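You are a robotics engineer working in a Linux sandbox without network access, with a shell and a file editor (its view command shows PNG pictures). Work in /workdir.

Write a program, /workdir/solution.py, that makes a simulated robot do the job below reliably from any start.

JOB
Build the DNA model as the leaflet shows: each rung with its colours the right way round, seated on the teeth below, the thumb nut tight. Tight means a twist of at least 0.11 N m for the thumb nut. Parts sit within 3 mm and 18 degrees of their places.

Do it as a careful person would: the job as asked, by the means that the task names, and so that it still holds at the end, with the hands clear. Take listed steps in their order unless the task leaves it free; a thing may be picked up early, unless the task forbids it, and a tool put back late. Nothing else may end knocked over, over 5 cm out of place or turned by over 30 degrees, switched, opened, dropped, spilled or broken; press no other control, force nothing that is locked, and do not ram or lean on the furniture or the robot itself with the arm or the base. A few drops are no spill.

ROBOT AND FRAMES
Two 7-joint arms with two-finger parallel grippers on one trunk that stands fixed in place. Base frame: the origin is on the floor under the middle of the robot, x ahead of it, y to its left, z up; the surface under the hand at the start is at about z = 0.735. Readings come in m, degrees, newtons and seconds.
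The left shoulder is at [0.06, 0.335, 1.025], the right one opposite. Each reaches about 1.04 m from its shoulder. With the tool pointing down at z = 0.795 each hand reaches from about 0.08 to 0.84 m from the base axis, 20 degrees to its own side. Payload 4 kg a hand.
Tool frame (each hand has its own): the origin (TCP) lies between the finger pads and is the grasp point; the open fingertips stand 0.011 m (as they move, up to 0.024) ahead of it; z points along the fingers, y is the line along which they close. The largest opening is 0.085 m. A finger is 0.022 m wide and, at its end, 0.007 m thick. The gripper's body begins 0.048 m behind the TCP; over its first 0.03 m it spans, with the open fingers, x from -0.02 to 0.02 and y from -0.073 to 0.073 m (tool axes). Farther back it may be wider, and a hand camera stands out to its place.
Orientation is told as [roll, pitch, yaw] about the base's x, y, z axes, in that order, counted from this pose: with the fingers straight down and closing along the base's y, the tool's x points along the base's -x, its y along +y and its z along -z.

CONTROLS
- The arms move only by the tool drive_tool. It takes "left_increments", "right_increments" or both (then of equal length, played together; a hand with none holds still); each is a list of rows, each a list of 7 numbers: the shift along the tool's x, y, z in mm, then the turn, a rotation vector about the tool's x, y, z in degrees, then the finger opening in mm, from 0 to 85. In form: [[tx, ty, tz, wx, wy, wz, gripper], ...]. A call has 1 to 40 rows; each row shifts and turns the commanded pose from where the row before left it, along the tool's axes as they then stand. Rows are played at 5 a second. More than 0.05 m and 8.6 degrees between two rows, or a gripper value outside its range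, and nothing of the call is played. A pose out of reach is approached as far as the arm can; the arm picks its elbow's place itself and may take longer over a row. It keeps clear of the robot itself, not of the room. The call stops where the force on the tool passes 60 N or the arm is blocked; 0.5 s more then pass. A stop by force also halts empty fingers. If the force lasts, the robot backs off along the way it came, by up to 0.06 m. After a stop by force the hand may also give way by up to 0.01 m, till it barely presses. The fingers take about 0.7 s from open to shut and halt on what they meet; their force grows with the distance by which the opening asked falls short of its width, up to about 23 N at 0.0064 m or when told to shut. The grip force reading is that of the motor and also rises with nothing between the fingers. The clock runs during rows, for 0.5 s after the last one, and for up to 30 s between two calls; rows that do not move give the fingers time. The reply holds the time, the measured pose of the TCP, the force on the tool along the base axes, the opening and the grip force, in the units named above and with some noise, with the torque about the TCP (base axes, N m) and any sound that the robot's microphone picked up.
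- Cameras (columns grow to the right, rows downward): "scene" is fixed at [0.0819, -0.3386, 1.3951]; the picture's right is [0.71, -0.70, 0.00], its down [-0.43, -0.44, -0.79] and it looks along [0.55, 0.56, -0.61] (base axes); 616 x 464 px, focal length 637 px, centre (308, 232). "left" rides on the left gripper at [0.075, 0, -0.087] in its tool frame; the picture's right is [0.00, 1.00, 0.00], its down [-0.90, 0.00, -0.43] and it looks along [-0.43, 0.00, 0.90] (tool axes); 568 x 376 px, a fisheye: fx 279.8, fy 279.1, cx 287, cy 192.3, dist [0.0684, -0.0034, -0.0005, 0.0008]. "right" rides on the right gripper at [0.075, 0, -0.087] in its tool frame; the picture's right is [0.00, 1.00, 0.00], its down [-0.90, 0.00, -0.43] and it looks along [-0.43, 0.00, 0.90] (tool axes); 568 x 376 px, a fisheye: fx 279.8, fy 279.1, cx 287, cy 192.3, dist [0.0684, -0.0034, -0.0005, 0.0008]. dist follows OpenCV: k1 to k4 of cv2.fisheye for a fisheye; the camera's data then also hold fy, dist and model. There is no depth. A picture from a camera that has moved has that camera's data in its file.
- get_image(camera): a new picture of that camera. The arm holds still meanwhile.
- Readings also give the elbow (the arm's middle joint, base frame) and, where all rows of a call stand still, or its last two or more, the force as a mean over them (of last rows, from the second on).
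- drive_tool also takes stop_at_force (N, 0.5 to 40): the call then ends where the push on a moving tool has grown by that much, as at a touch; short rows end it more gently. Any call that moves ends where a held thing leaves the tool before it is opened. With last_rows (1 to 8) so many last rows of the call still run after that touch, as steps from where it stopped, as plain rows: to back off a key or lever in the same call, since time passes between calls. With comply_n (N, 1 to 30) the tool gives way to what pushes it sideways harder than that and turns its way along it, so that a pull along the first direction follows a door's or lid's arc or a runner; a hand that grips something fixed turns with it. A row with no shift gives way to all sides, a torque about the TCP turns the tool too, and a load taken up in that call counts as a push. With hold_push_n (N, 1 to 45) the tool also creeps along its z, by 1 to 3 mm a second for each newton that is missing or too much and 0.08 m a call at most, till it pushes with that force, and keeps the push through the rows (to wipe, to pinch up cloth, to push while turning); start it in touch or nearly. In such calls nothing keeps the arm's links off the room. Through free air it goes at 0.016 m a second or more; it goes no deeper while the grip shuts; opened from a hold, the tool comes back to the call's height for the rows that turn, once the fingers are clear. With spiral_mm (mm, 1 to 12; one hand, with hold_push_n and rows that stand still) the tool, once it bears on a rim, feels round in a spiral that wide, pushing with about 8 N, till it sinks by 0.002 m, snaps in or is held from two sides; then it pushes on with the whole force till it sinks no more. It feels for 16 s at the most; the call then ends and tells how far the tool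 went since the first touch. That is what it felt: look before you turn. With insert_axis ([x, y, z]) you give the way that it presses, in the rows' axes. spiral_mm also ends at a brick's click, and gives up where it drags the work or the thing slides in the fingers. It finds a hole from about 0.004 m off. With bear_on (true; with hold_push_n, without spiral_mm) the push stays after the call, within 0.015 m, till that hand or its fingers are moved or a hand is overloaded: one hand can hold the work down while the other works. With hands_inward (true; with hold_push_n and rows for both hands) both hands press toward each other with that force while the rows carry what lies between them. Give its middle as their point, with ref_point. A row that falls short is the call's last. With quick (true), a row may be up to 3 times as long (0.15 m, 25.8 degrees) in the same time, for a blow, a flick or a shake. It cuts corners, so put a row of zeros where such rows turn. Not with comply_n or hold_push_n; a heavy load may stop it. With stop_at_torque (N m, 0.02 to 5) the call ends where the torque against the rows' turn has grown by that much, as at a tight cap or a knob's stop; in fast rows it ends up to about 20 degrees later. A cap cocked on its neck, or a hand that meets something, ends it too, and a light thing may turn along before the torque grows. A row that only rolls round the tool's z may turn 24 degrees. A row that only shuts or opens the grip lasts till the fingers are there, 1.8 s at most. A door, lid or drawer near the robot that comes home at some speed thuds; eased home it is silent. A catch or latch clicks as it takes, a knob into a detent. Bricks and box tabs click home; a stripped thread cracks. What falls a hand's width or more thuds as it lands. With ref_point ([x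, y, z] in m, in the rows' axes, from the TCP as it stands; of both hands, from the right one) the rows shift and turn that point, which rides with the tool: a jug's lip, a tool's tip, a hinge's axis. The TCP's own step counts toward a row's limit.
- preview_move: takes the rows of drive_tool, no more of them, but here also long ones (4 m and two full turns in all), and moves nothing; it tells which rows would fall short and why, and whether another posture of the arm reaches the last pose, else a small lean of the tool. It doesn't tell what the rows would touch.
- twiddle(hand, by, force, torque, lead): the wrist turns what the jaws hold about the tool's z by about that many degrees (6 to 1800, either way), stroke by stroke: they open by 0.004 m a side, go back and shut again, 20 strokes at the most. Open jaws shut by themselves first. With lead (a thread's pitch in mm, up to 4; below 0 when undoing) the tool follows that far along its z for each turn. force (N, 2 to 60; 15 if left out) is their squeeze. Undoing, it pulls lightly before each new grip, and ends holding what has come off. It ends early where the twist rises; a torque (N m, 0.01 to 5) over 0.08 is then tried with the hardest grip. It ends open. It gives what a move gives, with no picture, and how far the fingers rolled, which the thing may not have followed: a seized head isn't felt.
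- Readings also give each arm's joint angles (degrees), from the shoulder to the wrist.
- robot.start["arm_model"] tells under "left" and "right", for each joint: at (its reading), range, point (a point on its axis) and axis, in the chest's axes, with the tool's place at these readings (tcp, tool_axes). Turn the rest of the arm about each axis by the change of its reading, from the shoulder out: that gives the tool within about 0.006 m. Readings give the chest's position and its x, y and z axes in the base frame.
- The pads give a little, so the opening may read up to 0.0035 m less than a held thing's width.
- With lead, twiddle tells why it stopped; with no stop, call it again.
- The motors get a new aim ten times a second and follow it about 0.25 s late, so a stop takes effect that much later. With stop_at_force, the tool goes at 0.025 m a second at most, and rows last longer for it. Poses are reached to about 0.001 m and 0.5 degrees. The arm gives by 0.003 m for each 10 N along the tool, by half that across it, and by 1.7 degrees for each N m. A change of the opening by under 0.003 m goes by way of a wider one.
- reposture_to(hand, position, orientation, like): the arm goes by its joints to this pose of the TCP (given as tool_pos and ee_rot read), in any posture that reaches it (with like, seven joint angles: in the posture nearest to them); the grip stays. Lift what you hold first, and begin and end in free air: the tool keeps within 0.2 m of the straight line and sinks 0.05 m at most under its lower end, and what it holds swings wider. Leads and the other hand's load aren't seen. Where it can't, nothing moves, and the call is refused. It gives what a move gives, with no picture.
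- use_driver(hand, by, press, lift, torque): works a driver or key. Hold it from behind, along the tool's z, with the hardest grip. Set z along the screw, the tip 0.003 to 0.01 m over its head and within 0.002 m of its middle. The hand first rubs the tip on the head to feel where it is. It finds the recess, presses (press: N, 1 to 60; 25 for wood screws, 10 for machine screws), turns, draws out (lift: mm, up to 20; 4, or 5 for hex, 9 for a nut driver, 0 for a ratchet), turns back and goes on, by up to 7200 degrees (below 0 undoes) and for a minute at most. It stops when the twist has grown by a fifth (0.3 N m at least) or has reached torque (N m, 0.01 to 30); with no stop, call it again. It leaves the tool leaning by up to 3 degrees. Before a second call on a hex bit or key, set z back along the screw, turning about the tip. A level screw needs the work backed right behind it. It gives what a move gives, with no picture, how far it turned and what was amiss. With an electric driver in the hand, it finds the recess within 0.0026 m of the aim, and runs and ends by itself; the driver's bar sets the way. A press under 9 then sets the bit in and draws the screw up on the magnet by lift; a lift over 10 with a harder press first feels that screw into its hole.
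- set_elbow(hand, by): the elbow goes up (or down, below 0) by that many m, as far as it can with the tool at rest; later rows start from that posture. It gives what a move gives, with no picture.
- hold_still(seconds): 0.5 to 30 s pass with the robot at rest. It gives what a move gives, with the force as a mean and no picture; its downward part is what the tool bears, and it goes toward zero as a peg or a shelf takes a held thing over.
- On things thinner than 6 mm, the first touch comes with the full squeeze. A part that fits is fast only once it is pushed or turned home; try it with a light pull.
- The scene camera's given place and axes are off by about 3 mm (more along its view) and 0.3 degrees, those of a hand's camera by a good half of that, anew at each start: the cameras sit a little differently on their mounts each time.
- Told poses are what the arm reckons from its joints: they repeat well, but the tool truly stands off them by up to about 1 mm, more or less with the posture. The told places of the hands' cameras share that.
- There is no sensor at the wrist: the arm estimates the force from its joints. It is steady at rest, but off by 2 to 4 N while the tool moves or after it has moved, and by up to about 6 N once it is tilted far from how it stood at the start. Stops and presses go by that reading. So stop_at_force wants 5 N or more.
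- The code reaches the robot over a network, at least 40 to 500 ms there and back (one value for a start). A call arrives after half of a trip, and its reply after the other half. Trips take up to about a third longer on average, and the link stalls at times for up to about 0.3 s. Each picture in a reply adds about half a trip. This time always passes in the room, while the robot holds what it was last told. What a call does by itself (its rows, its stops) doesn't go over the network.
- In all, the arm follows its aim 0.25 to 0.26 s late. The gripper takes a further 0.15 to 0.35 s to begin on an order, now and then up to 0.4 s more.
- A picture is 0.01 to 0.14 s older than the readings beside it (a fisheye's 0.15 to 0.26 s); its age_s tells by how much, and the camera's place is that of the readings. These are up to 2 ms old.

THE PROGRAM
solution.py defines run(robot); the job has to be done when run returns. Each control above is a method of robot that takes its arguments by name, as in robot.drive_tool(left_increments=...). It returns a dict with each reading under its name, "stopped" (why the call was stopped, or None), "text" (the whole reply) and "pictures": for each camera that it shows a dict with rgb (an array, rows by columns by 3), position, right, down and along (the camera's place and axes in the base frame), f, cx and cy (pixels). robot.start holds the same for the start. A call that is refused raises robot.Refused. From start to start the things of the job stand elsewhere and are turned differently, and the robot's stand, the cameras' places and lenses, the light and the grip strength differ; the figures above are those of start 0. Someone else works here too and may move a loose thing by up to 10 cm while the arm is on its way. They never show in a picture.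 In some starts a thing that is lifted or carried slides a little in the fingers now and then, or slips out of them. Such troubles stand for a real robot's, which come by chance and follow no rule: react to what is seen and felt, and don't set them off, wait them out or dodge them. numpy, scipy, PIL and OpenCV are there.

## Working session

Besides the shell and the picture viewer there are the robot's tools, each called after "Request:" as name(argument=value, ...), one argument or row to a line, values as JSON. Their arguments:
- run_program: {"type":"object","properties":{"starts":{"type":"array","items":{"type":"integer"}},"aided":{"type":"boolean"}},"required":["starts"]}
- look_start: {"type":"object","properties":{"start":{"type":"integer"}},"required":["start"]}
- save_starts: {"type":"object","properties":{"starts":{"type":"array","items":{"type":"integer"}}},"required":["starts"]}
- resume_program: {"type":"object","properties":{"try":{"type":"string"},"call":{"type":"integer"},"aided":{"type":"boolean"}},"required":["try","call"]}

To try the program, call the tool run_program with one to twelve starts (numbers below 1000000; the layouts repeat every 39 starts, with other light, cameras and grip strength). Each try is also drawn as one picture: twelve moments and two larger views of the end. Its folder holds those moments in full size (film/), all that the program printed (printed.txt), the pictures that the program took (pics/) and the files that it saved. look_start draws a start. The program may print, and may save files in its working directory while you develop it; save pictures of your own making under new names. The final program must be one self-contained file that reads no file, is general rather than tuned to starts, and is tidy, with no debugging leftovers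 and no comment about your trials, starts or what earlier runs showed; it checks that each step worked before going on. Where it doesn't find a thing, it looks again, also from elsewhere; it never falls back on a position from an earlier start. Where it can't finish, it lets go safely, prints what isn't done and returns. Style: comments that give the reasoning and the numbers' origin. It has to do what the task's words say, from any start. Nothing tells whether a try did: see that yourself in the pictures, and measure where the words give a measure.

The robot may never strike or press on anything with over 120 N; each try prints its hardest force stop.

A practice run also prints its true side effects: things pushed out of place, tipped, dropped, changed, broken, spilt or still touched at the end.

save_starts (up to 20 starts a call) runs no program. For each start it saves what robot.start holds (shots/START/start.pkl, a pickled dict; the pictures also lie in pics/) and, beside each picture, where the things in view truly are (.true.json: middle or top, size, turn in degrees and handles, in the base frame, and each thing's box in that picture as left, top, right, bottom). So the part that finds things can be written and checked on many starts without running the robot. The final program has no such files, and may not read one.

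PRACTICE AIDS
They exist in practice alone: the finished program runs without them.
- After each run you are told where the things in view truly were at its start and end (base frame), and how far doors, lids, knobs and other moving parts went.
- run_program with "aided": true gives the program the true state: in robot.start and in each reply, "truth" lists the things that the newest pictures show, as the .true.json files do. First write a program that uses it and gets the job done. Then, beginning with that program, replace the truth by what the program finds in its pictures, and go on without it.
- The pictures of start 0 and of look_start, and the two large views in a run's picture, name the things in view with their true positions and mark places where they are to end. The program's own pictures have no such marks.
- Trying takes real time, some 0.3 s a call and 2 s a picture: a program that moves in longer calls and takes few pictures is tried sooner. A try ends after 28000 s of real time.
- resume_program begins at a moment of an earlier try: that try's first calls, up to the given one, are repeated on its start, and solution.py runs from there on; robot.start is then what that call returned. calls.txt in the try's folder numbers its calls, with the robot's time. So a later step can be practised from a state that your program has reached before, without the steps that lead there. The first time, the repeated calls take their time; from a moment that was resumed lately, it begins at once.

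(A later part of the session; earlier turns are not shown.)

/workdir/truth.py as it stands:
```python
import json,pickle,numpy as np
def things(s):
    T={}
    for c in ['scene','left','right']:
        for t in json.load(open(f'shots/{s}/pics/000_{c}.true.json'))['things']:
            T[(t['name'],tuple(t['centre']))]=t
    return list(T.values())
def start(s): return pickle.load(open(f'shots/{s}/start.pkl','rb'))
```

```bash
cd /workdir; python3 -c "
from truth import *
for s in range(40):
    T=things(s); d=start(s)
    print(s,[(t['name'][:7],t['centre'],t['yaw']) for t in T if t['name'] in('helix leaflet','rung board')], d['left_tool_pos'],d['right_tool_pos'],d['chest position'])
print([t for t in things(1) if t['name']=='helix leaflet'])
for s in (1,5,20): print({k:{a:b for a,b in v.items() if a in('f','fy','cx','cy','dist')} for k,v in start(s)['pictures'].items()},[v['rgb'].shape for v in start(s)['pictures'].values()])
"
```

```text
0 [('rung bo', [0.621, -0.048, 0.747], -94.0)] [0.5119, 0.1837, 1.0261] [0.5209, -0.1521, 0.9926] [-0.0003, -0.0, 1.0247]
1 [('rung bo', [0.575, -0.09, 0.747], -90.0)] [0.4376, 0.1395, 1.0923] [0.4241, -0.1782, 1.0804] [-0.0001, -0.0001, 1.0246]
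2 [('rung bo', [0.571, -0.095, 0.747], -91.0), ('rung bo', [0.564, 0.383, 0.747], -90.0)] [0.4883, 0.2383, 1.0174] [0.5151, -0.1758, 1.0304] [-0.0001, 0.0001, 1.0247]
3 [('rung bo', [0.675, 0.32, 0.747], -90.0), ('rung bo', [0.678, -0.145, 0.747], -90.0)] [0.5281, 0.1266, 1.0296] [0.4834, -0.2483, 1.0775] [0.0, -0.0001, 1.0248]
4 [('rung bo', [0.575, 0.37, 0.747], -90.0), ('rung bo', [0.59, -0.097, 0.747], -89.0), ('helix l', [0.902, 0.191, 0.868], -88.0)] [0.5214, 0.1542, 0.9932] [0.4284, -0.1668, 1.0613] [0.0001, 0.0001, 1.0248]
5 [('rung bo', [0.625, -0.14, 0.747], -90.0)] [0.4496, 0.0968, 1.0396] [0.4547, -0.2984, 1.0584] [-0.0, -0.0, 1.0247]
6 [('rung bo', [0.625, -0.14, 0.747], -90.0)] [0.4498, 0.0982, 1.081] [0.4902, -0.2348, 1.0654] [-0.0, -0.0, 1.0248]
7 [('rung bo', [0.577, -0.091, 0.747], -92.0)] [0.4371, 0.1427, 1.092] [0.431, -0.1603, 1.0753] [0.0001, -0.0001, 1.0246]
8 [('rung bo', [0.625, 0.37, 0.747], -90.0), ('rung bo', [0.625, -0.09, 0.747], -90.0)] [0.5125, 0.1812, 1.0423] [0.4267, -0.1716, 1.0664] [0.0, -0.0002, 1.0245]
9 [('rung bo', [0.575, 0.37, 0.747], -90.0), ('rung bo', [0.575, -0.09, 0.747], -90.0)] [0.4838, 0.2477, 0.9864] [0.4986, -0.2153, 1.0102] [0.0001, 0.0, 1.0249]
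10 [('rung bo', [0.574, -0.049, 0.747], -87.0)] [0.5051, 0.1999, 1.0082] [0.5157, -0.1728, 1.0058] [0.0, -0.0001, 1.0248]
11 [('rung bo', [0.575, -0.09, 0.747], -90.0)] [0.425, 0.1756, 1.0889] [0.4832, -0.2501, 1.0002] [-0.0001, 0.0, 1.0249]
12 [('rung bo', [0.575, -0.11, 0.747], -94.0), ('rung bo', [0.575, 0.37, 0.747], -90.0)] [0.5138, 0.1772, 0.9889] [0.5018, -0.2086, 1.012] [-0.0, -0.0002, 1.0249]
13 [('rung bo', [0.625, -0.14, 0.747], -90.0), ('rung bo', [0.625, 0.32, 0.747], -90.0)] [0.5328, 0.1079, 0.9967] [0.4886, -0.2387, 1.0251] [-0.0, 0.0, 1.0248]
14 [('rung bo', [0.586, -0.099, 0.747], -94.0), ('rung bo', [0.575, 0.37, 0.747], -90.0)] [0.5016, 0.2096, 1.0064] [0.5111, -0.1864, 1.0018] [0.0, 0.0, 1.0248]
15 [('rung bo', [0.569, 0.386, 0.747], -89.0)] [0.525, 0.2525, 0.9866] [0.4729, -0.2677, 1.0828] [-0.0001, -0.0, 1.0246]
16 [('rung bo', [0.579, -0.055, 0.747], -97.0)] [0.4269, 0.1714, 1.0752] [0.4347, -0.1495, 1.066] [0.0002, -0.0, 1.0248]
17 [('rung bo', [0.571, -0.138, 0.747], -90.0)] [0.4472, 0.1061, 1.0858] [0.4911, -0.3265, 0.9892] [0.0001, -0.0002, 1.025]
18 [('rung bo', [0.575, -0.09, 0.747], -90.0), ('rung bo', [0.575, 0.37, 0.747], -90.0)] [0.5232, 0.1461, 0.9892] [0.5044, -0.2019, 1.0307] [0.0001, -0.0, 1.0247]
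19 [('rung bo', [0.575, 0.42, 0.747], -90.0), ('rung bo', [0.575, -0.04, 0.747], -90.0), ('helix l', [0.829, 0.297, 0.868], -96.0)] [0.5036, 0.2043, 1.0166] [0.4456, -0.1139, 1.0727] [0.0001, 0.0002, 1.0249]
20 [('rung bo', [0.625, -0.19, 0.747], -90.0)] [0.5328, 0.1098, 1.0247] [0.5171, -0.3603, 1.0023] [0.0001, -0.0, 1.0249]
21 [('rung bo', [0.575, 0.01, 0.747], -90.0)] [0.4573, 0.2942, 1.0306] [0.5354, -0.0936, 0.9885] [-0.0001, 0.0001, 1.0248]
22 [('rung bo', [0.575, 0.37, 0.747], -90.0), ('rung bo', [0.591, -0.101, 0.747], -90.0)] [0.4999, 0.2136, 1.0207] [0.4333, -0.1558, 1.0618] [0.0, -0.0001, 1.0245]
23 [('rung bo', [0.628, -0.003, 0.747], -90.0)] [0.4728, 0.2689, 1.0042] [0.5184, -0.1637, 0.992] [-0.0001, 0.0001, 1.0249]
24 [('rung bo', [0.569, 0.378, 0.747], -94.0)] [0.4878, 0.2391, 0.9975] [0.4815, -0.2522, 1.0172] [0.0, 0.0, 1.0249]
25 [('rung bo', [0.571, 0.334, 0.747], -93.0), ('rung bo', [0.584, -0.151, 0.747], -97.0)] [0.528, 0.1273, 0.9997] [0.4946, -0.2262, 1.0683] [-0.0, 0.0002, 1.0249]
26 [('rung bo', [0.572, 0.363, 0.747], -91.0), ('rung bo', [0.575, -0.09, 0.747], -90.0)] [0.5156, 0.1718, 1.01] [0.4907, -0.234, 1.0683] [0.0001, -0.0002, 1.0249]
27 [('rung bo', [0.575, 0.27, 0.747], -90.0), ('rung bo', [0.575, -0.19, 0.747], -90.0)] [0.4537, 0.0763, 1.0251] [0.4274, -0.3366, 1.085] [0.0002, 0.0001, 1.0249]
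28 [('rung bo', [0.625, 0.32, 0.747], -90.0), ('rung bo', [0.625, -0.14, 0.747], -90.0)] [0.509, 0.1895, 0.9945] [0.4982, -0.2173, 1.0456] [-0.0, 0.0001, 1.0248]
29 [('rung bo', [0.575, -0.09, 0.747], -90.0)] [0.4288, 0.1656, 1.0562] [0.5057, -0.1985, 1.0166] [-0.0001, 0.0001, 1.0246]
30 [('rung bo', [0.625, 0.42, 0.747], -90.0), ('rung bo', [0.639, -0.041, 0.747], -88.0)] [0.5216, 0.2527, 1.0205] [0.5117, -0.1817, 1.0362] [0.0001, 0.0, 1.0247]
31 [('rung bo', [0.583, -0.092, 0.747], -87.0)] [0.5216, 0.1532, 1.0283] [0.498, -0.2185, 1.0156] [0.0, -0.0002, 1.0249]
32 [('rung bo', [0.582, -0.139, 0.747], -98.0), ('rung bo', [0.575, 0.32, 0.747], -90.0)] [0.4484, 0.1001, 1.0907] [0.4194, -0.1902, 1.0878] [0.0001, 0.0001, 1.0248]
33 [('rung bo', [0.665, 0.291, 0.747], -94.0), ('rung bo', [0.675, -0.19, 0.747], -90.0)] [0.5344, 0.0972, 1.012] [0.4504, -0.3041, 1.0802] [-0.0001, -0.0001, 1.0248]
34 [('rung bo', [0.576, -0.154, 0.747], -94.0)] [0.4441, 0.1173, 1.0752] [0.4673, -0.2777, 1.0124] [0.0, 0.0, 1.0248]
35 [('rung bo', [0.575, 0.37, 0.747], -90.0), ('rung bo', [0.575, -0.09, 0.747], -90.0)] [0.5166, 0.1706, 1.0057] [0.4865, -0.2425, 1.0363] [0.0, 0.0, 1.0247]
36 [('rung bo', [0.625, -0.14, 0.747], -90.0)] [0.5144, 0.1758, 1.023] [0.5147, -0.3208, 0.9956] [-0.0, -0.0, 1.0249]
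37 [('rung bo', [0.575, -0.09, 0.747], -90.0)] [0.4143, 0.1996, 1.0787] [0.4824, -0.2498, 1.0021] [-0.0001, 0.0, 1.0251]
38 [('rung bo', [0.644, -0.145, 0.747], -85.0)] [0.4402, 0.1339, 1.0619] [0.4595, -0.2904, 1.0632] [-0.0, -0.0001, 1.0249]
39 [('rung bo', [0.621, -0.048, 0.747], -94.0)] [0.4755, 0.2636, 1.0534] [0.5197, -0.1597, 1.0348] [-0.0001, -0.0001, 1.0248]
[]
{'scene': {'f': 637.4, 'cx': 308.0, 'cy': 232.0}, 'right': {'f': 279.8, 'cx': 287.0, 'cy': 192.3, 'fy': 279.1, 'dist': array([ 0.0684, -0.0034, -0.0005,  0.0008])}, 'left': {'f': 279.8, 'cx': 287.0, 'cy': 192.3, 'fy': 279.1, 'dist': array([ 0.0684, -0.0034, -0.0005,  0.0008])}} [(464, 616, 3), (376, 568, 3), (376, 568, 3)]
{'scene': {'f': 545.0, 'cx': 308.0, 'cy': 232.0}, 'right': {'f': 279.8, 'cx': 287.0, 'cy': 192.3, 'fy': 279.1, 'dist': array([ 0.0684, -0.0034, -0.0005,  0.0008])}, 'left': {'f': 279.8, 'cx': 287.0, 'cy': 192.3, 'fy': 279.1, 'dist': array([ 0.0684, -0.0034, -0.0005,  0.0008])}} [(464, 616, 3), (376, 568, 3), (376, 568, 3)]
{'scene': {'f': 510.7, 'cx': 308.0, 'cy': 232.0}, 'right': {'f': 279.8, 'cx': 287.0, 'cy': 192.3, 'fy': 279.1, 'dist': array([ 0.0684, -0.0034, -0.0005,  0.0008])}, 'left': {'f': 279.8, 'cx': 287.0, 'cy': 192.3, 'fy': 279.1, 'dist': array([ 0.0684, -0.0034, -0.0005,  0.0008])}} [(464, 616, 3), (376, 568, 3), (376, 568, 3)]
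```

Request:
look_start(
  start=26,
)

```text
time: 0.0
left_tool_pos: [0.5156, 0.1718, 1.01]
left_ee_rot: [0.0, 0.0, 0.1]
left_force: [0.0, 0.0, 0.0]
left_wrist_torque: [0.0, 0.0, 0.0]
left_gripper_width: 0.0853
left_grip_force: 0.0
left_joint angles: [-9.3, 33.2, -48.9, 79.3, 24.9, 78.5, 140.1]
left_elbow: [0.2819, 0.3741, 1.3789]
right_tool_pos: [0.4907, -0.234, 1.0683]
right_ee_rot: [0.2, -0.1, 0.2]
right_force: [0.0, 0.0, 0.0]
right_wrist_torque: [0.0, 0.0, 0.0]
right_gripper_width: 0.0853
right_grip_force: 0.0
right_joint angles: [-27.0, 31.9, -68.3, 79.2, 29.3, 87.9, 141.3]
right_elbow: [0.2499, -0.4371, 1.3851]
chest position: [0.0001, -0.0002, 1.0249]
chest axes: [[1.0, 0.0004, 0.0], [-0.0004, 1.0, 0.0], [0.0, 0.0, 1.0]]
pictures: runs/003_start26/pics/000_scene.png, runs/003_start26/pics/000_right.png, runs/003_start26/pics/000_left.png
```

View /workdir/runs/003_start26/pics/000_scene.png

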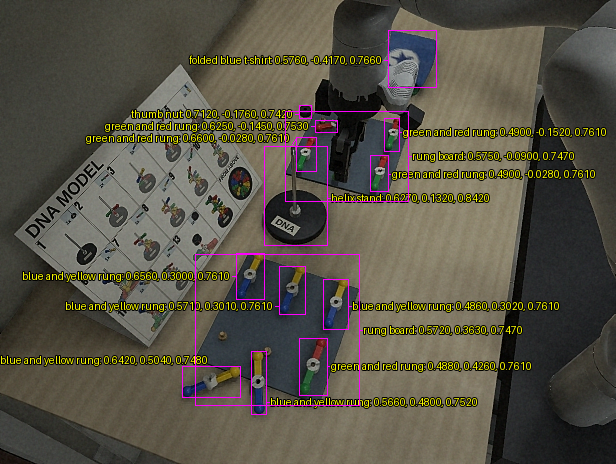

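```bash
cd /workdir; python3 -c "
from truth import *
print([t for t in things(4) if t['name']=='helix leaflet'])
from PIL import Image
W=Image.new('RGB',(568*3,376*4))
for i,s in enumerate([26,20,12,2,8,27]):
    W.paste(Image.open(f'shots/{s}/pics/000_right.png'),(568*(i%3),376*2*(i//3)))
    W.paste(Image.open(f'shots/{s}/pics/000_left.png'),(568*(i%3),376*(2*(i//3)+1)))
W.save('v/b.png')
"
```

```text
[{'name': 'helix leaflet', 'centre': [0.902, 0.191, 0.868], 'size': [0.42, 0.193, 0.265], 'yaw': -88.0, 'tilt': 0, 'foot_top_z': [0.735, 1.0], 'box': [335, 277, 525, 449]}]
```

View /workdir/v/b.png

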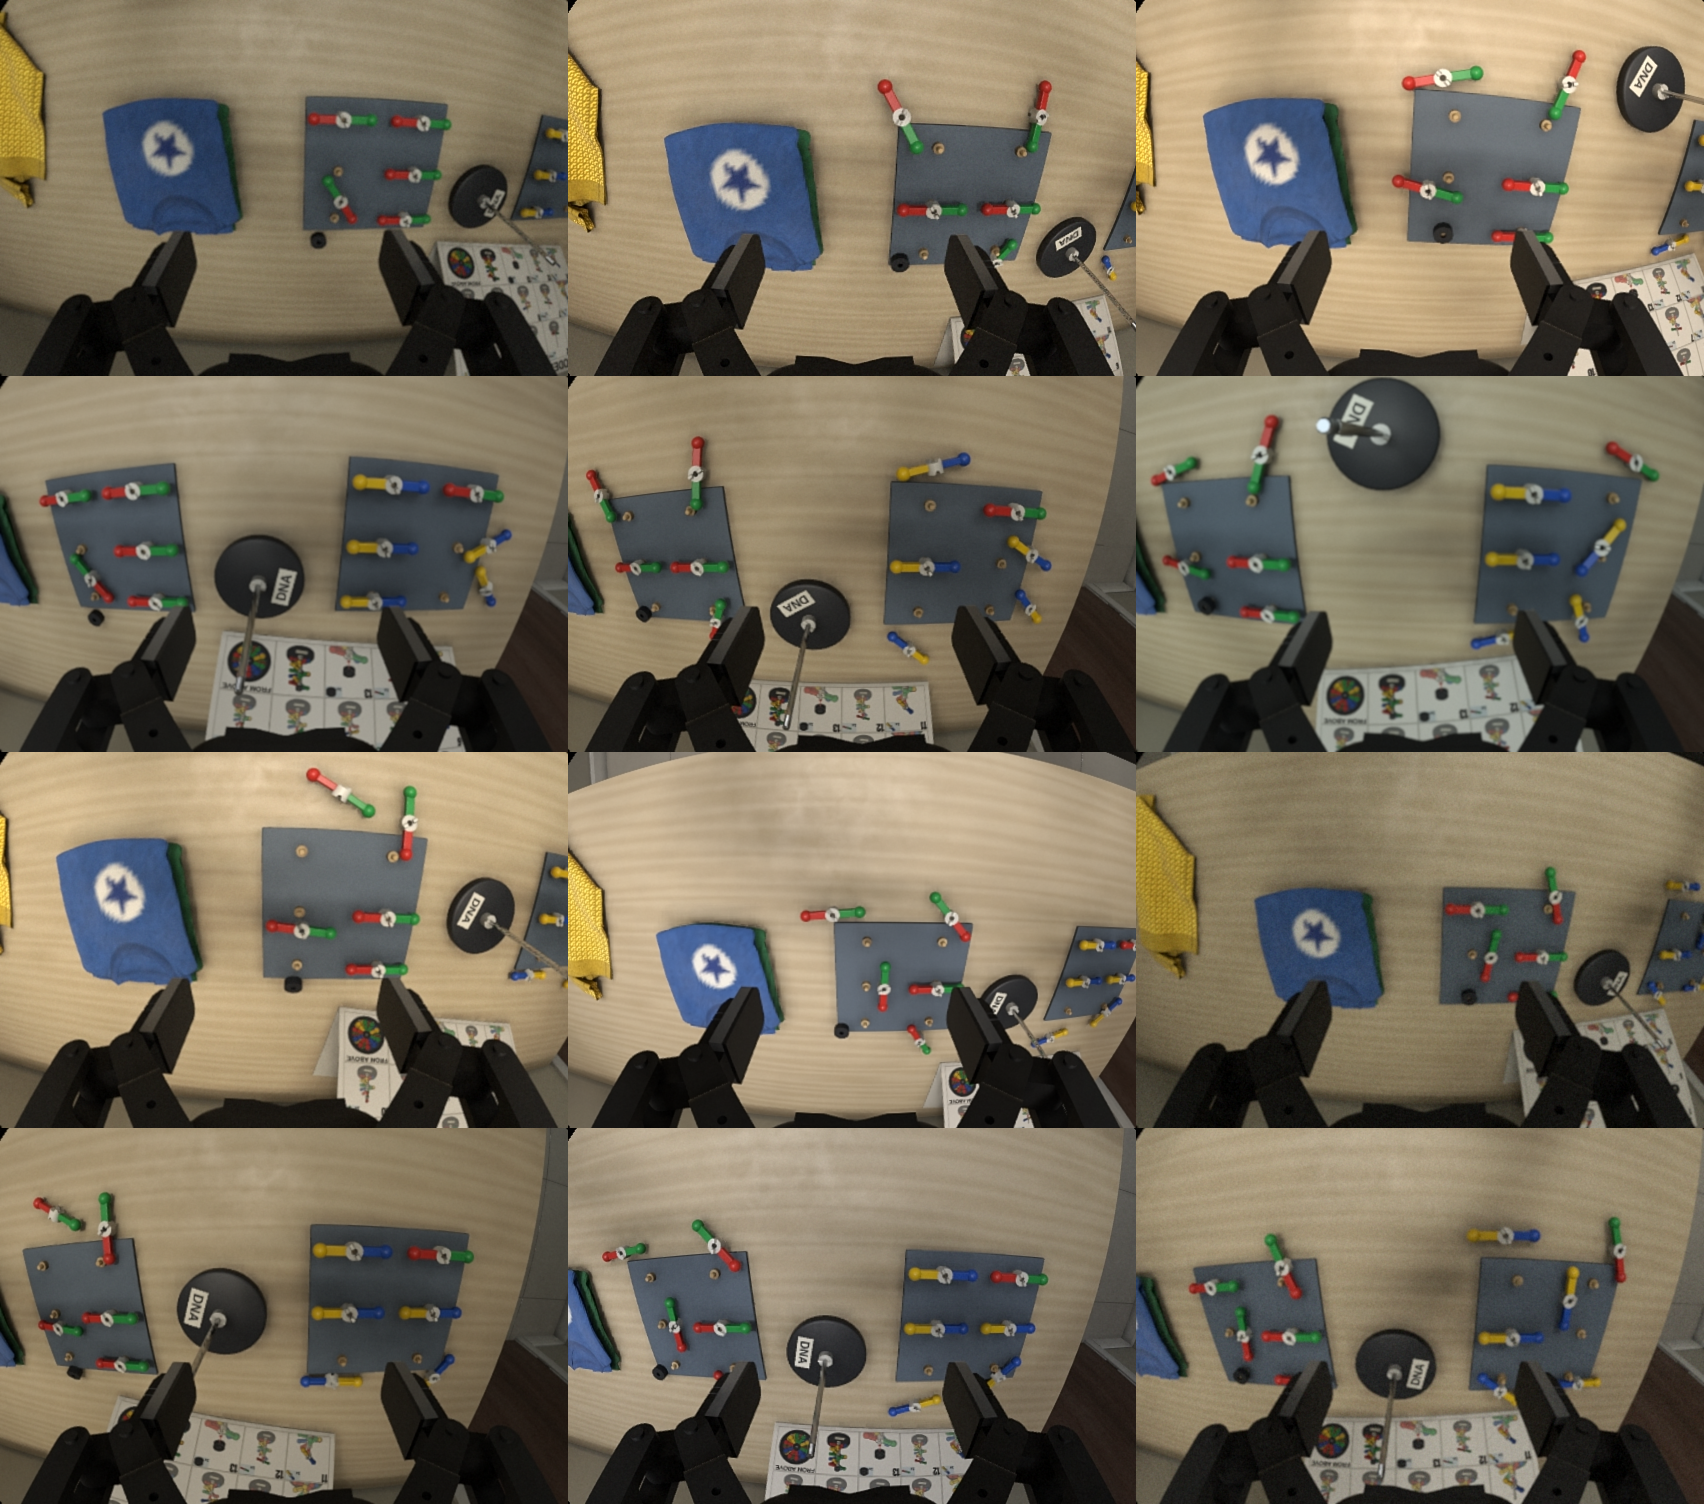

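```bash
cd /workdir; cat > lib0.py <<'E'
import numpy as np, pickle
from scipy.spatial.transform import Rotation as Rot
R0=np.diag([-1.,1.,-1.])
def ori(roll=0,pitch=0,yaw=0): return Rot.from_euler('xyz',[roll,pitch,yaw],degrees=True).as_matrix()@R0
CAM=np.array([0.075,0,-0.087]); ALONG=np.array([-0.4316,0,0.9021])
class Bot:
    def __init__(s,robot):
        s.r=robot; s.last=robot.start; s.grip={h:min(85,1000*robot.start[h+'_gripper_width']) for h in('left','right')}; s.n=0
    def pose(s,h): return np.array(s.last[h+'_tool_pos']),ori(*s.last[h+'_ee_rot'])
    def rows(s,h,p,R,g=None,step=40,turn=8,start=None):
        p0,Ra=start or s.pose(h); g=s.grip[h] if g is None else g
        w=Rot.from_matrix(Ra.T@R).as_rotvec(); d=np.array(p)-p0
        n=max(1,int(np.ceil(max(np.linalg.norm(d)*1000/step,np.degrees(np.linalg.norm(w))/turn))))
        out=[]
        for i in range(n):
            Ri=Ra@Rot.from_rotvec(w*i/n).as_matrix()
            out.append([*map(float,Ri.T@d*1000/n),*map(float,np.degrees(w)/n),float(g)])
        return out
    def drive(s,h,rows,**k):
        for i in range(0,len(rows),40):
            s.last=s.r.drive_tool(**{h+'_increments':rows[i:i+40]},**k)
            if s.last['stopped']: print('STOP',s.last['stopped']); break
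        s.grip[h]=rows[-1][6]
        return s.last
    def move(s,h,p,R,g=None,step=40,turn=8,**k):
        r=s.drive(h,s.rows(h,p,R,g,step,turn),**k)
        q,Q=s.pose(h); print(h,'err mm',np.round((q-p)*1000,1),'deg',round(np.degrees(Rot.from_matrix(Q.T@R).magnitude()),1),'t',r['time'],'F',r[h+'_force'],'w',r[h+'_gripper_width'],'j',r[h+'_joint angles'])
        return r
    def look(s,c,tag=''):
        r=s.r.get_image(camera=c); s.last=r; s.n+=1
        pickle.dump(r,open(f'look{s.n:03d}{tag}.pkl','wb'))
        return r['pictures'][c]
    def view(s,h,target,dist,R,g=None):
        p=np.array(target)-R@ALONG*dist-R@CAM
        s.move(h,p,R,g); s.r.hold_still(seconds=0.5); return s.look(h)
E
cat > loc.py <<'E'
from truth import *
d=start(0)['pictures']['scene']
def ray(u,v): return d['along']+d['right']*(u-d['cx'])/d['f']+d['down']*(v-d['cy'])/d['f']
for (u,v),z in (((952/3,437/3),0.737),((1142/3,2/3),1.0),((1358/3,710/3),0.737)):
    r=ray(u,v); print(d['position']+r*(z-d['position'][2])/r[2])
E
python3 loc.py
```

```text
[0.88977207 0.45162663 0.737     ]
[1.0351912  0.43065694 1.        ]
[0.8378735  0.08368655 0.737     ]
```

```bash
cd /workdir; cat lib0.py > solution.py; cat >> solution.py <<'E'
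def run(robot):
    b=Bot(robot); h='left'
    o=np.array([0.89,0.452,0.737]); u=np.array([-0.14,-0.99,0]); v=np.array([0.1454,-0.021,0.263]); v/=np.linalg.norm(v)
    R=ori(0,-35,-8)
    b.move(h,[0.65,0.36,1.1],R)
    b.view(h,o+u*0.21+v*0.17,0.27,R)
    for vv in (0.22,0.135,0.05):
        for uu in ((0.08,0.21,0.34) if vv!=0.135 else (0.34,0.21,0.08)):
            b.view(h,o+u*uu+v*(vv+0.01),0.16,R)
    p,_=b.pose(h); b.move(h,[0.68,p[1],1.1],R)
    b.move(h,[0.55,0.378,1.05],ori())
    b.view(h,[0.538,0.378,0.765],0.15,ori())
    b.move(h,[0.538,0.378,0.79],ori()); robot.hold_still(seconds=0.5); b.look(h)
    b.move(h,[0.538,0.378,0.85],ori())
    b.move(h,[0.538,0.378,0.85],ori(0,0,90))
    b.move(h,[0.538,0.378,0.79],ori(0,0,90)); robot.hold_still(seconds=0.5); b.look(h)
    b.move(h,[0.538,0.378,0.85],ori(0,0,90))
    b.move(h,[0.538,0.378,0.85],ori(0,0,0))
    b.view(h,[0.538,0.378,0.76],0.13,ori(0,-40,0))
    b.move(h,[0.45,0.378,0.9],ori(0,0,0))
    b.move(h,[0.45,0.179,0.9],ori(0,0,0))
    b.move(h,[0.56,0.179,0.8],ori(0,0,0)); robot.hold_still(seconds=0.5); b.look(h)
    b.move(h,[0.45,0.179,0.9],ori(0,0,0))
    b.move(h,[0.45,0.179,1.0],ori(0,0,0))
    b.move(h,[0.588,0.179,1.0],ori(0,0,0))
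    b.move(h,[0.588,0.179,0.955],ori(0,0,0)); robot.hold_still(seconds=0.5); b.look(h)
    h='right'
    b.move(h,[0.702,-0.116,0.9],ori())
    b.move(h,[0.702,-0.116,0.785],ori()); robot.hold_still(seconds=0.5); b.look(h)
    print(b.last['text']); print(b.last.get('truth'))
E
sed -i 's/b.move(h,\[0.56,0.179,0.8\]/b.move(h,[0.51,0.179,0.8]/' solution.py
```

```text
(no output)
```

Request:
run_program(
  starts=[0],
  aided=true,
)

```text
start 0: the program crashed; ended at 8 s after 4 calls; force stops 0; side effects: none; picture: runs/004_start0/film.png
truly, at the start (base frame, m): helix stand middle [0.588, 0.179, 0.842], turned 9.0 degrees; green and red rung middle [0.481, 0.541, 0.745], turned -141.0 degrees; blue and yellow rung middle [0.709, 0.5, 0.761], turned -91.0 degrees; green and red rung middle [0.626, 0.014, 0.761], turned -94.0 degrees; blue and yellow rung middle [0.538, 0.378, 0.761], turned -91.0 degrees; blue and yellow rung middle [0.708, 0.376, 0.761], turned -91.0 degrees; green and red rung middle [0.617, -0.11, 0.761], turned -94.0 degrees; blue and yellow rung middle [0.624, 0.501, 0.761], turned -91.0 degrees; green and red rung middle [0.541, 0.02, 0.761], turned -94.0 degrees; green and red rung middle [0.711, 0.007, 0.761], turned -94.0 degrees; blue and yellow rung middle [0.623, 0.377, 0.761], turned -91.0 degrees; green and red rung middle [0.532, -0.104, 0.761], turned -94.0 degrees; thumb nut middle [0.702, -0.116, 0.758], turned -94.0 degrees; rung board middle [0.621, -0.048, 0.747], turned -94.0 degrees; folded blue t-shirt middle [0.626, -0.367, 0.766], turned -89.0 degrees; folded green t-shirt middle [0.628, -0.363, 0.745], turned -91.0 degrees
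truly, at the end (base frame, m): helix stand middle [0.588, 0.179, 0.842], turned 9.0 degrees; green and red rung middle [0.481, 0.541, 0.745], turned -141.0 degrees; blue and yellow rung middle [0.709, 0.5, 0.761], turned -91.0 degrees; green and red rung middle [0.626, 0.014, 0.761], turned -94.0 degrees; blue and yellow rung middle [0.538, 0.378, 0.761], turned -91.0 degrees; blue and yellow rung middle [0.708, 0.376, 0.761], turned -91.0 degrees; green and red rung middle [0.617, -0.11, 0.761], turned -94.0 degrees; blue and yellow rung middle [0.624, 0.501, 0.761], turned -91.0 degrees; green and red rung middle [0.541, 0.02, 0.761], turned -94.0 degrees; green and red rung middle [0.711, 0.007, 0.761], turned -94.0 degrees; blue and yellow rung middle [0.623, 0.377, 0.761], turned -91.0 degrees; green and red rung middle [0.532, -0.104, 0.761], turned -94.0 degrees; thumb nut middle [0.702, -0.116, 0.758], turned -94.0 degrees; helix leaflet middle [0.95, 0.234, 0.868], turned -98.0 degrees; rung board middle [0.621, -0.048, 0.747], turned -94.0 degrees; folded blue t-shirt middle [0.626, -0.367, 0.766], turned -89.0 degrees
left err mm [-0.6 -0.5  0. ] deg 0.3 t 2.7 F [1.3, -1.6, -1.0] w 0.0852 j [-44.3, 23.9, -54.4, 87.2, 22.6, 44.3, 175.1]
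left err mm [1.  1.1 2.1] deg 0.3 t 5.5 F [0.0, -1.2, 0.0] w 0.0852 j [-13.4, 49.3, -42.8, 62.7, 44.9, 45.4, 157.0]
Traceback (most recent call last):
  File "solution.py", line 44, in run
    b.view(h,o+u*uu+v*(vv+0.01),0.16,R)
    ~~~~~~^^^^^^^^^^^^^^^^^^^^^^^^^^^^^
  File "solution.py", line 35, in view
    s.move(h,p,R,g); s.r.hold_still(seconds=0.5); return s.look(h)
    ~~~~~~^^^^^^^^^
  File "solution.py", line 26, in move
    r=s.drive(h,s.rows(h,p,R,g,step,turn),**k)
                ~~~~~~^^^^^^^^^^^^^^^^^^^
  File "solution.py", line 11, in rows
    p0,Ra=start or s.pose(h); g=s.grip[h] if g is None else g
                   ~~~~~~^^^
  File "solution.py", line 9, in pose
    def pose(s,h): return np.array(s.last[h+'_tool_pos']),ori(*s.last[h+'_ee_rot'])
                                   ~~~~~~^^^^^^^^^^^^^^^
KeyError: 'left_tool_pos'
```

```bash
cd /workdir; ls -R runs/004_start0 | head -40; cat runs/004_start0/calls.txt; python3 -c "
import pickle,glob
r=pickle.load(open(glob.glob('runs/004_start0/**/look001.pkl',recursive=True)[0],'rb')); print(r.keys(), r['text'])"; sed -i 's/r=s.r.get_image(camera=c); s.last=r; s.n+=1/r=s.r.get_image(camera=c); s.n+=1/' lib0.py solution.py
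```

```text
runs/004_start0:
calls.txt
film
film.png
look001.pkl
pics
printed.txt
solution.py

runs/004_start0/film:
00_0s.png
01_0s.png
02_0s.png
03_5s.png
04_5s.png
05_5s.png
06_5s.png
07_5s.png
08_5s.png
09_8s.png
10_8s.png
11_8s.png

runs/004_start0/pics:
000_left.json
000_left.png
000_right.json
000_right.png
000_scene.json
000_scene.png
005_left.json
005_left.png
1 2.7 s drive_tool
2 5.5 s drive_tool
3 6.8 s hold_still
4 7.2 s get_image
dict_keys(['stopped', 'text', 'taken', 'truth', 'pictures']) taken
```

Request:
run_program(
  starts=[0],
  aided=true,
)

```text
start 0: the program ran to its end; ended at 100 s after 64 calls; force stops 0; side effects: none; picture: runs/005_start0/film.png
truly, at the start (base frame, m): helix stand middle [0.588, 0.179, 0.842], turned 9.0 degrees; green and red rung middle [0.481, 0.541, 0.745], turned -141.0 degrees; blue and yellow rung middle [0.709, 0.5, 0.761], turned -91.0 degrees; green and red rung middle [0.626, 0.014, 0.761], turned -94.0 degrees; blue and yellow rung middle [0.538, 0.378, 0.761], turned -91.0 degrees; blue and yellow rung middle [0.708, 0.376, 0.761], turned -91.0 degrees; green and red rung middle [0.617, -0.11, 0.761], turned -94.0 degrees; blue and yellow rung middle [0.624, 0.501, 0.761], turned -91.0 degrees; green and red rung middle [0.541, 0.02, 0.761], turned -94.0 degrees; green and red rung middle [0.711, 0.007, 0.761], turned -94.0 degrees; blue and yellow rung middle [0.623, 0.377, 0.761], turned -91.0 degrees; green and red rung middle [0.532, -0.104, 0.761], turned -94.0 degrees; thumb nut middle [0.702, -0.116, 0.758], turned -94.0 degrees; rung board middle [0.621, -0.048, 0.747], turned -94.0 degrees; folded blue t-shirt middle [0.626, -0.367, 0.766], turned -89.0 degrees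; folded green t-shirt middle [0.628, -0.363, 0.745], turned -91.0 degrees
truly, at the end (base frame, m): helix stand middle [0.588, 0.179, 0.842], turned 9.0 degrees; green and red rung middle [0.481, 0.541, 0.745], turned -141.0 degrees; blue and yellow rung middle [0.709, 0.5, 0.761], turned -91.0 degrees; green and red rung middle [0.626, 0.014, 0.761], turned -94.0 degrees; blue and yellow rung middle [0.538, 0.378, 0.761], turned -91.0 degrees; blue and yellow rung middle [0.708, 0.376, 0.761], turned -91.0 degrees; green and red rung middle [0.617, -0.11, 0.761], turned -94.0 degrees; blue and yellow rung middle [0.624, 0.501, 0.761], turned -91.0 degrees; green and red rung middle [0.541, 0.02, 0.761], turned -94.0 degrees; green and red rung middle [0.711, 0.007, 0.761], turned -94.0 degrees; blue and yellow rung middle [0.623, 0.377, 0.761], turned -91.0 degrees; green and red rung middle [0.532, -0.104, 0.761], turned -94.0 degrees; thumb nut middle [0.702, -0.116, 0.758], turned -94.0 degrees; rung board middle [0.621, -0.048, 0.747], turned -94.0 degrees; folded green t-shirt middle [0.628, -0.363, 0.745], turned -91.0 degrees; folded blue t-shirt middle [0.626, -0.367, 0.766], turned -89.0 degrees
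30.0]
chest position: [-0.0003, -0.0, 1.0247]
chest axes: [[1.0, 0.0, 0.0], [0.0, 1.0, 0.0], [0.0, 0.0, 1.0]]
[{'name': 'helix stand', 'centre': [0.588, 0.179, 0.842], 'size': [0.13, 0.13, 0.214], 'yaw': 9.0, 'tilt': 0, 'foot_top_z': [0.735, 0.949]}, {'name': 'green and red rung', 'centre': [0.481, 0.541, 0.745], 'size': [0.103, 0.022, 0.019], 'yaw': -141.0, 'tilt': 0, 'foot_top_z': [0.735, 0.754]}, {'name': 'blue and yellow rung', 'centre': [0.709, 0.5, 0.761], 'size': [0.103, 0.022, 0.019], 'yaw': -91.0, 'tilt': 0, 'foot_top_z': [0.751, 0.77]}, {'name': 'green and red rung', 'centre': [0.626, 0.014, 0.761], 'size': [0.103, 0.022, 0.019], 'yaw': -94.0, 'tilt': 0, 'foot_top_z': [0.751, 0.77]}, {'name': 'blue and yellow rung', 'centre': [0.538, 0.378, 0.761], 'size': [0.103, 0.022, 0.019], 'yaw': -91.0, 'tilt': 0, 'foot_top_z': [0.751, 0.77]}, {'name': 'blue and yellow rung', 'centre': [0.708, 0.376, 0.761], 'size': [0.103, 0.022, 0.019], 'yaw': -91.0, 'tilt': 0, 'foot_top_z': [0.751, 0.77]}, {'name': 'green and red rung', 'centre': [0.617, -0.11, 0.761], 'size': [0.103, 0.022, 0.019], 'yaw': -94.0, 'tilt': 0, 'foot_top_z': [0.751, 0.77]}, {'name': 'blue and yellow rung', 'centre': [0.624, 0.501, 0.761], 'size': [0.103, 0.022, 0.019], 'yaw': -91.0, 'tilt': 0, 'foot_top_z': [0.751, 0.77]}, {'name': 'green and red rung', 'centre': [0.541, 0.02, 0.761], 'size': [0.103, 0.022, 0.019], 'yaw': -94.0, 'tilt': 0, 'foot_top_z': [0.751, 0.77]}, {'name': 'green and red rung', 'centre': [0.711, 0.007, 0.761], 'size': [0.103, 0.022, 0.019], 'yaw': -94.0, 'tilt': 0, 'foot_top_z': [0.751, 0.77]}, {'name': 'blue and yellow rung', 'centre': [0.623, 0.377, 0.761], 'size': [0.103, 0.022, 0.019], 'yaw': -91.0, 'tilt': 0, 'foot_top_z': [0.751, 0.77]}, {'name': 'green and red rung', 'centre':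 [0.532, -0.104, 0.761], 'size': [0.103, 0.022, 0.019], 'yaw': -94.0, 'tilt': 0, 'foot_top_z': [0.751, 0.77]}, {'name': 'thumb nut', 'centre': [0.702, -0.116, 0.758], 'size': [0.03, 0.03, 0.014], 'yaw': -94.0, 'tilt': 0, 'foot_top_z': [0.751, 0.765]}, {'name': 'rung board', 'centre': [0.621, -0.048, 0.747], 'size': [0.23, 0.23, 0.025], 'yaw': -94.0, 'tilt': 0, 'foot_top_z': [0.735, 0.76]}, {'name': 'folded green t-shirt', 'centre': [0.628, -0.363, 0.745], 'size': [0.215, 0.244, 0.021], 'yaw': -91.0, 'tilt': 0, 'foot_top_z': [0.733, 0.757]}, {'name': 'folded blue t-shirt', 'centre': [0.626, -0.367, 0.766], 'size': [0.215, 0.244, 0.021], 'yaw': -89.0, 'tilt': 0, 'foot_top_z': [0.754, 0.778]}]
```

```bash
cd /workdir; grep err runs/005_start0/printed.txt | cut -c1-150; ls runs/005_start0/pics | grep png; cat > vis.py <<'E'
import numpy as np, cv2, json, pickle, glob
from PIL import Image
def load(path):
    d=json.load(open(path.replace('.png','.json'))); d={k:(np.array(v) if isinstance(v,list) else v) for k,v in d.items()}
    d['rgb']=np.array(Image.open(path).convert('RGB')); return d
def project(d,P):
    Q=(np.asarray(P,float)-d['position'])@np.array([d['right'],d['down'],d['along']]).T
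    if 'dist' in d:
        r=np.hypot(Q[...,0],Q[...,1])+1e-12; t=np.arctan2(r,Q[...,2]); k=d['dist']; t2=t*t
        s=t*(1+t2*(k[0]+t2*(k[1]+t2*(k[2]+t2*k[3]))))/r
        return np.stack([d['cx']+d['f']*s*Q[...,0],d['cy']+d['fy']*s*Q[...,1]],-1)
    return np.stack([d['cx']+d['f']*Q[...,0]/Q[...,2],d['cy']+d['f']*Q[...,1]/Q[...,2]],-1)
def warp(d,o,u,v,w,h,res):
    a,b=np.meshgrid(np.arange(int(w/res))*res,np.arange(int(h/res))*res)
    uv=project(d,np.array(o)+a[...,None]*np.array(u)+b[...,None]*np.array(v)).astype(np.float32)
    return cv2.remap(d['rgb'],uv[...,0],uv[...,1],cv2.INTER_CUBIC)
def sheet(ims,n,path):
    h=max(i.shape[0] for i in ims); w=max(i.shape[1] for i in ims)
    W=np.zeros((h*((len(ims)+n-1)//n),w*n,3),np.uint8)
    for k,i in enumerate(ims): W[h*(k//n):h*(k//n)+i.shape[0],w*(k%n):w*(k%n)+i.shape[1]]=i
    Image.fromarray(W).save(path)
E
python3 -c "
from vis import *
f=sorted(glob.glob('runs/005_start0/pics/*left.png'))[1:]
sheet([load(p)['rgb'][::-1,::-1] for p in f[:9]],3,'v/a.png')
"
```

```text
left err mm [-0.2 -0.3  0.4] deg 0.3 t 2.6 F [1.1, -1.9, -0.9] w 0.0852 j [-44.1, 23.9, -54.1, 86.9, 22.4, 44.6, 175.1]
left err mm [0.6 0.4 0.7] deg 0.3 t 5.5 F [-0.2, -1.4, 0.4] w 0.0852 j [-13.3, 49.1, -42.5, 63.1, 44.8, 44.9, 156.8]
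left err mm [-42.  -33.9   1.8] deg 0.1 t 10.5 F [1.2, 0.5, -0.3] w 0.0852 j [-11.4, 70.9, -77.6, 23.5, 73.6, 67.7, 175.7]
left err mm [-10.4  31.4  -0.2] deg 0.2 t 14.7 F [-0.8, -0.5, -0.1] w 0.0852 j [-0.6, 74.6, -99.6, 11.7, 98.3, 71.9, 176.5]
left err mm [ 0.7 53.2 -0.1] deg 0.9 t 21.5 F [0.6, -0.7, -0.4] w 0.0852 j [12.4, 73.9, -74.8, 1.2, 78.2, 70.2, 173.9]
left err mm [ 0.6  0.9 -0.7] deg 0.4 t 25.3 F [-0.2, -0.9, -0.1] w 0.0852 j [1.6, 72.9, -69.3, 38.8, 82.7, 60.8, 145.5]
left err mm [ 0.3 -0.2 -0.5] deg 0.3 t 29.0 F [0.7, -1.8, 0.0] w 0.0852 j [-10.6, 73.2, -72.5, 40.8, 78.9, 59.2, 156.5]
left err mm [ 0.2 -1.1 -0.6] deg 0.5 t 32.6 F [-0.2, -1.4, 0.4] w 0.0852 j [-18.1, 75.9, -77.0, 32.2, 74.6, 60.5, 174.4]
left err mm [0.5 1.4 0.2] deg 0.4 t 36.2 F [0.6, -0.5, 0.1] w 0.0852 j [-27.3, 77.7, -73.1, 54.3, 82.3, 50.8, 158.7]
left err mm [-0.6 -0.4  0.4] deg 0.3 t 39.8 F [0.5, -0.9, -0.6] w 0.0852 j [-17.4, 74.4, -68.5, 60.5, 87.4, 50.9, 140.6]
left err mm [-0.3  0.8 -0.8] deg 0.1 t 44.2 F [0.5, -1.2, 0.9] w 0.0852 j [-4.6, 74.0, -65.8, 58.1, 90.0, 53.9, 129.5]
left err mm [0.2 0.2 0.8] deg 0.4 t 49.4 F [1.3, -0.1, 0.8] w 0.0852 j [-14.0, 45.8, -81.3, 74.1, 72.9, 72.8, 126.2]
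left err mm [-0.7  0.2  0. ] deg 0.3 t 51.9 F [0.6, -0.4, 1.2] w 0.0852 j [-41.5, 50.2, -87.8, 71.3, 51.0, 100.0, 147.3]
left err mm [0.2 2.5 1.2] deg 0.6 t 54.7 F [-0.2, 0.0, 0.3] w 0.0852 j [-42.6, 66.6, -75.8, 93.9, 67.2, 75.8, 134.5]
left err mm [-0.3 -0.7  0.2] deg 0.4 t 57.7 F [-0.3, -0.5, 1.3] w 0.0852 j [-43.2, 68.2, -74.3, 97.0, 69.2, 72.7, 132.8]
left err mm [ 0.   0.4 -1.2] deg 0.2 t 61.6 F [-0.3, -0.5, 2.0] w 0.0852 j [-44.2, 63.5, -78.6, 94.1, 63.5, 77.9, 135.5]
left err mm [ 0.1  0.1 -0.1] deg 0.4 t 64.8 F [0.4, -1.2, 0.8] w 0.0852 j [-40.1, 52.8, -62.4, 94.1, 50.6, 66.0, 53.9]
left err mm [-0.2  0.7  1.6] deg 0.3 t 66.9 F [-1.0, 0.1, 0.4] w 0.0852 j [-38.7, 57.4, -58.3, 97.5, 56.6, 59.2, 50.0]
left err mm [ 0.5 -0.2 -0.8] deg 0.3 t 70.4 F [1.4, -0.5, 0.2] w 0.0852 j [-40.2, 52.4, -62.1, 94.7, 50.6, 65.0, 54.1]
left err mm [ 0.4 -0.3  0.5] deg 0.5 t 73.7 F [0.3, -0.6, 0.5] w 0.0852 j [-43.9, 63.6, -78.9, 93.7, 63.4, 78.6, 135.9]
left err mm [0.2 0.8 0.4] deg 0.3 t 76.2 F [-0.3, -1.6, -0.3] w 0.0852 j [-55.3, 74.7, -74.9, 137.0, 133.5, 67.5, 83.3]
left err mm [ 0.1 -0.1 -0.4] deg 0.2 t 80.5 F [0.0, -1.0, 0.1] w 0.0852 j [-54.1, 55.8, -88.1, 107.9, 57.8, 78.4, 130.2]
left err mm [-1.4 -1.3  0.7] deg 0.4 t 82.3 F [-0.5, 0.0, 0.6] w 0.0852 j [-22.7, 52.2, -80.6, 103.0, 54.0, 75.1, 107.9]
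left err mm [-0.1  0.2 -1.1] deg 0.6 t 83.8 F [-0.5, -1.1, 1.1] w 0.0852 j [-18.8, 64.2, -70.8, 97.7, 64.8, 69.2, 110.4]
left err mm [0.1 0.7 0.7] deg 0.5 t 87.2 F [0.0, -0.8, -0.4] w 0.0852 j [-23.6, 52.6, -81.6, 103.5, 54.8, 74.9, 107.5]
left err mm [ 0.6 -1.5 -1.1] deg 0.2 t 89.5 F [0.2, -0.9, -0.2] w 0.0852 j [-24.6, 45.6, -87.4, 92.5, 45.7, 86.6, 114.7]
left err mm [ 0.1  0.4 -0.7] deg 0.5 t 91.3 F [-0.6, -0.5, 1.2] w 0.0852 j [-13.3, 55.0, -78.4, 64.2, 53.3, 96.1, 130.8]
left err mm [ 0.   0.2 -0.5] deg 0.2 t 92.5 F [-0.5, -1.9, 1.7] w 0.0852 j [-14.9, 57.9, -78.4, 70.4, 56.2, 90.8, 127.5]
right err mm [ 0.4  0.  -0.8] deg 0.2 t 96.7 F [0.8, -0.8, 0.0] w 0.0852 j [11.2, 62.5, -29.0, 34.0, 25.6, 87.2, 153.2]
right err mm [ 0.  -0.7 -0.3] deg 0.4 t 98.3 F [0.4, -0.8, 0.3] w 0.0852 j [9.6, 67.8, -27.8, 44.4, 26.8, 72.3, 150.0]
000_left.png
000_right.png
000_scene.png
005_left.png
009_left.png
013_left.png
017_left.png
021_left.png
024_left.png
028_left.png
031_left.png
035_left.png
039_left.png
046_left.png
049_left.png
056_left.png
062_left.png
068_left.png
076_left.png
081_right.png
```

View /workdir/v/a.png

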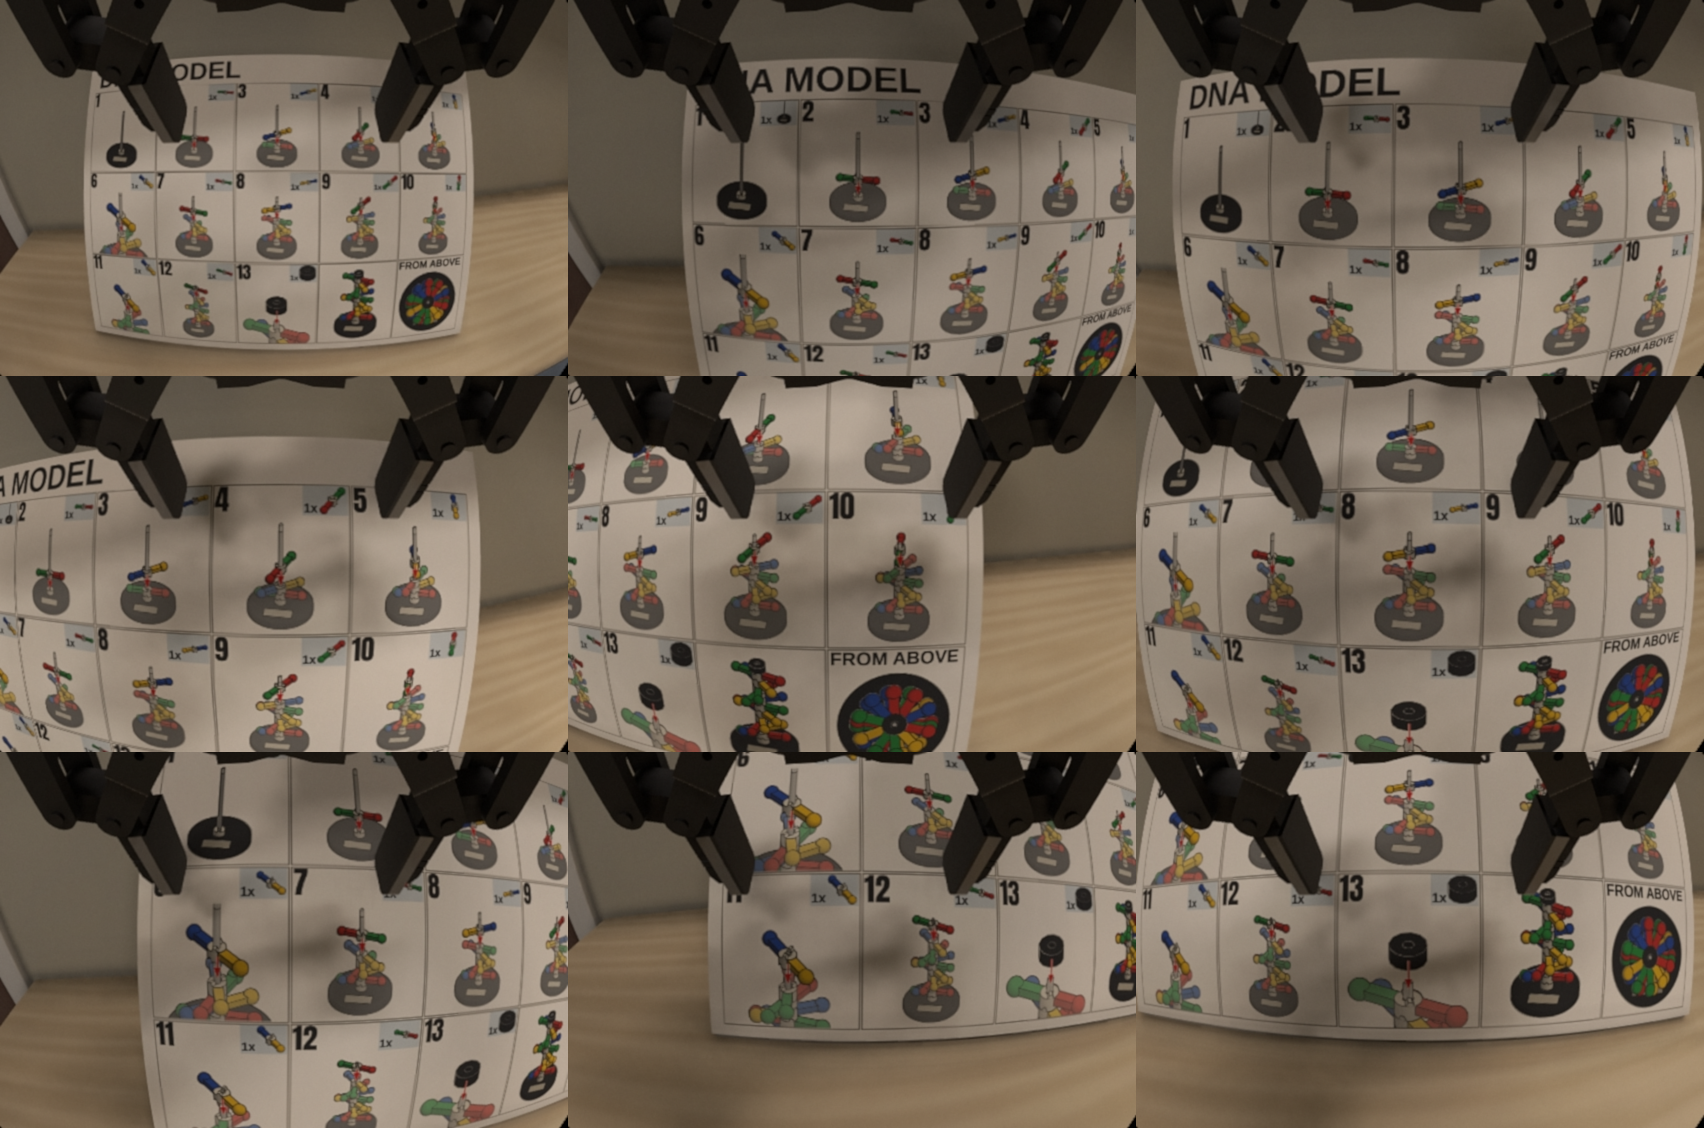

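```bash
cd /workdir; cat > leaf.py <<'E'
from vis import *
f=sorted(glob.glob('runs/005_start0/pics/*left.png'))[1:11]
D=[load(p) for p in f]
o=np.array([0.89,0.452,0.737]); u=np.array([-0.14,-0.99,0]); v=np.array([0.1454,-0.021,0.263]); v/=np.linalg.norm(v)
n=np.cross(u,v)
res=0.0002
out=np.zeros((int(0.3/res),int(0.43/res),3),np.uint8); best=np.full(out.shape[:2],9.)
a,b=np.meshgrid(np.arange(out.shape[1])*res,np.arange(out.shape[0])*res)
rows=[]
for j,vv in enumerate((0.215,0.135,0.053)):
    for i in range(5):
        c=o+u*(0.048+0.0825*i)+v*vv
        sc=[np.linalg.norm(c-d['position'])+ (1 if project(d,c+v*0.03)[1]>235 and not 200<project(d,c)[0]<370 else 0)+(1 if project(d,c-v*0.04)[1]<0 else 0) for d in D]
        d=D[int(np.argmin(sc))]
        w=warp(d,c-u*0.043+v*0.043,u,-v,0.086,0.086,0.00022).astype(float)
        rows.append(np.clip(w*1.5,0,255).astype(np.uint8))
sheet(rows,5,'v/a.png')
E
python3 leaf.py
```

```text
(no output)
```

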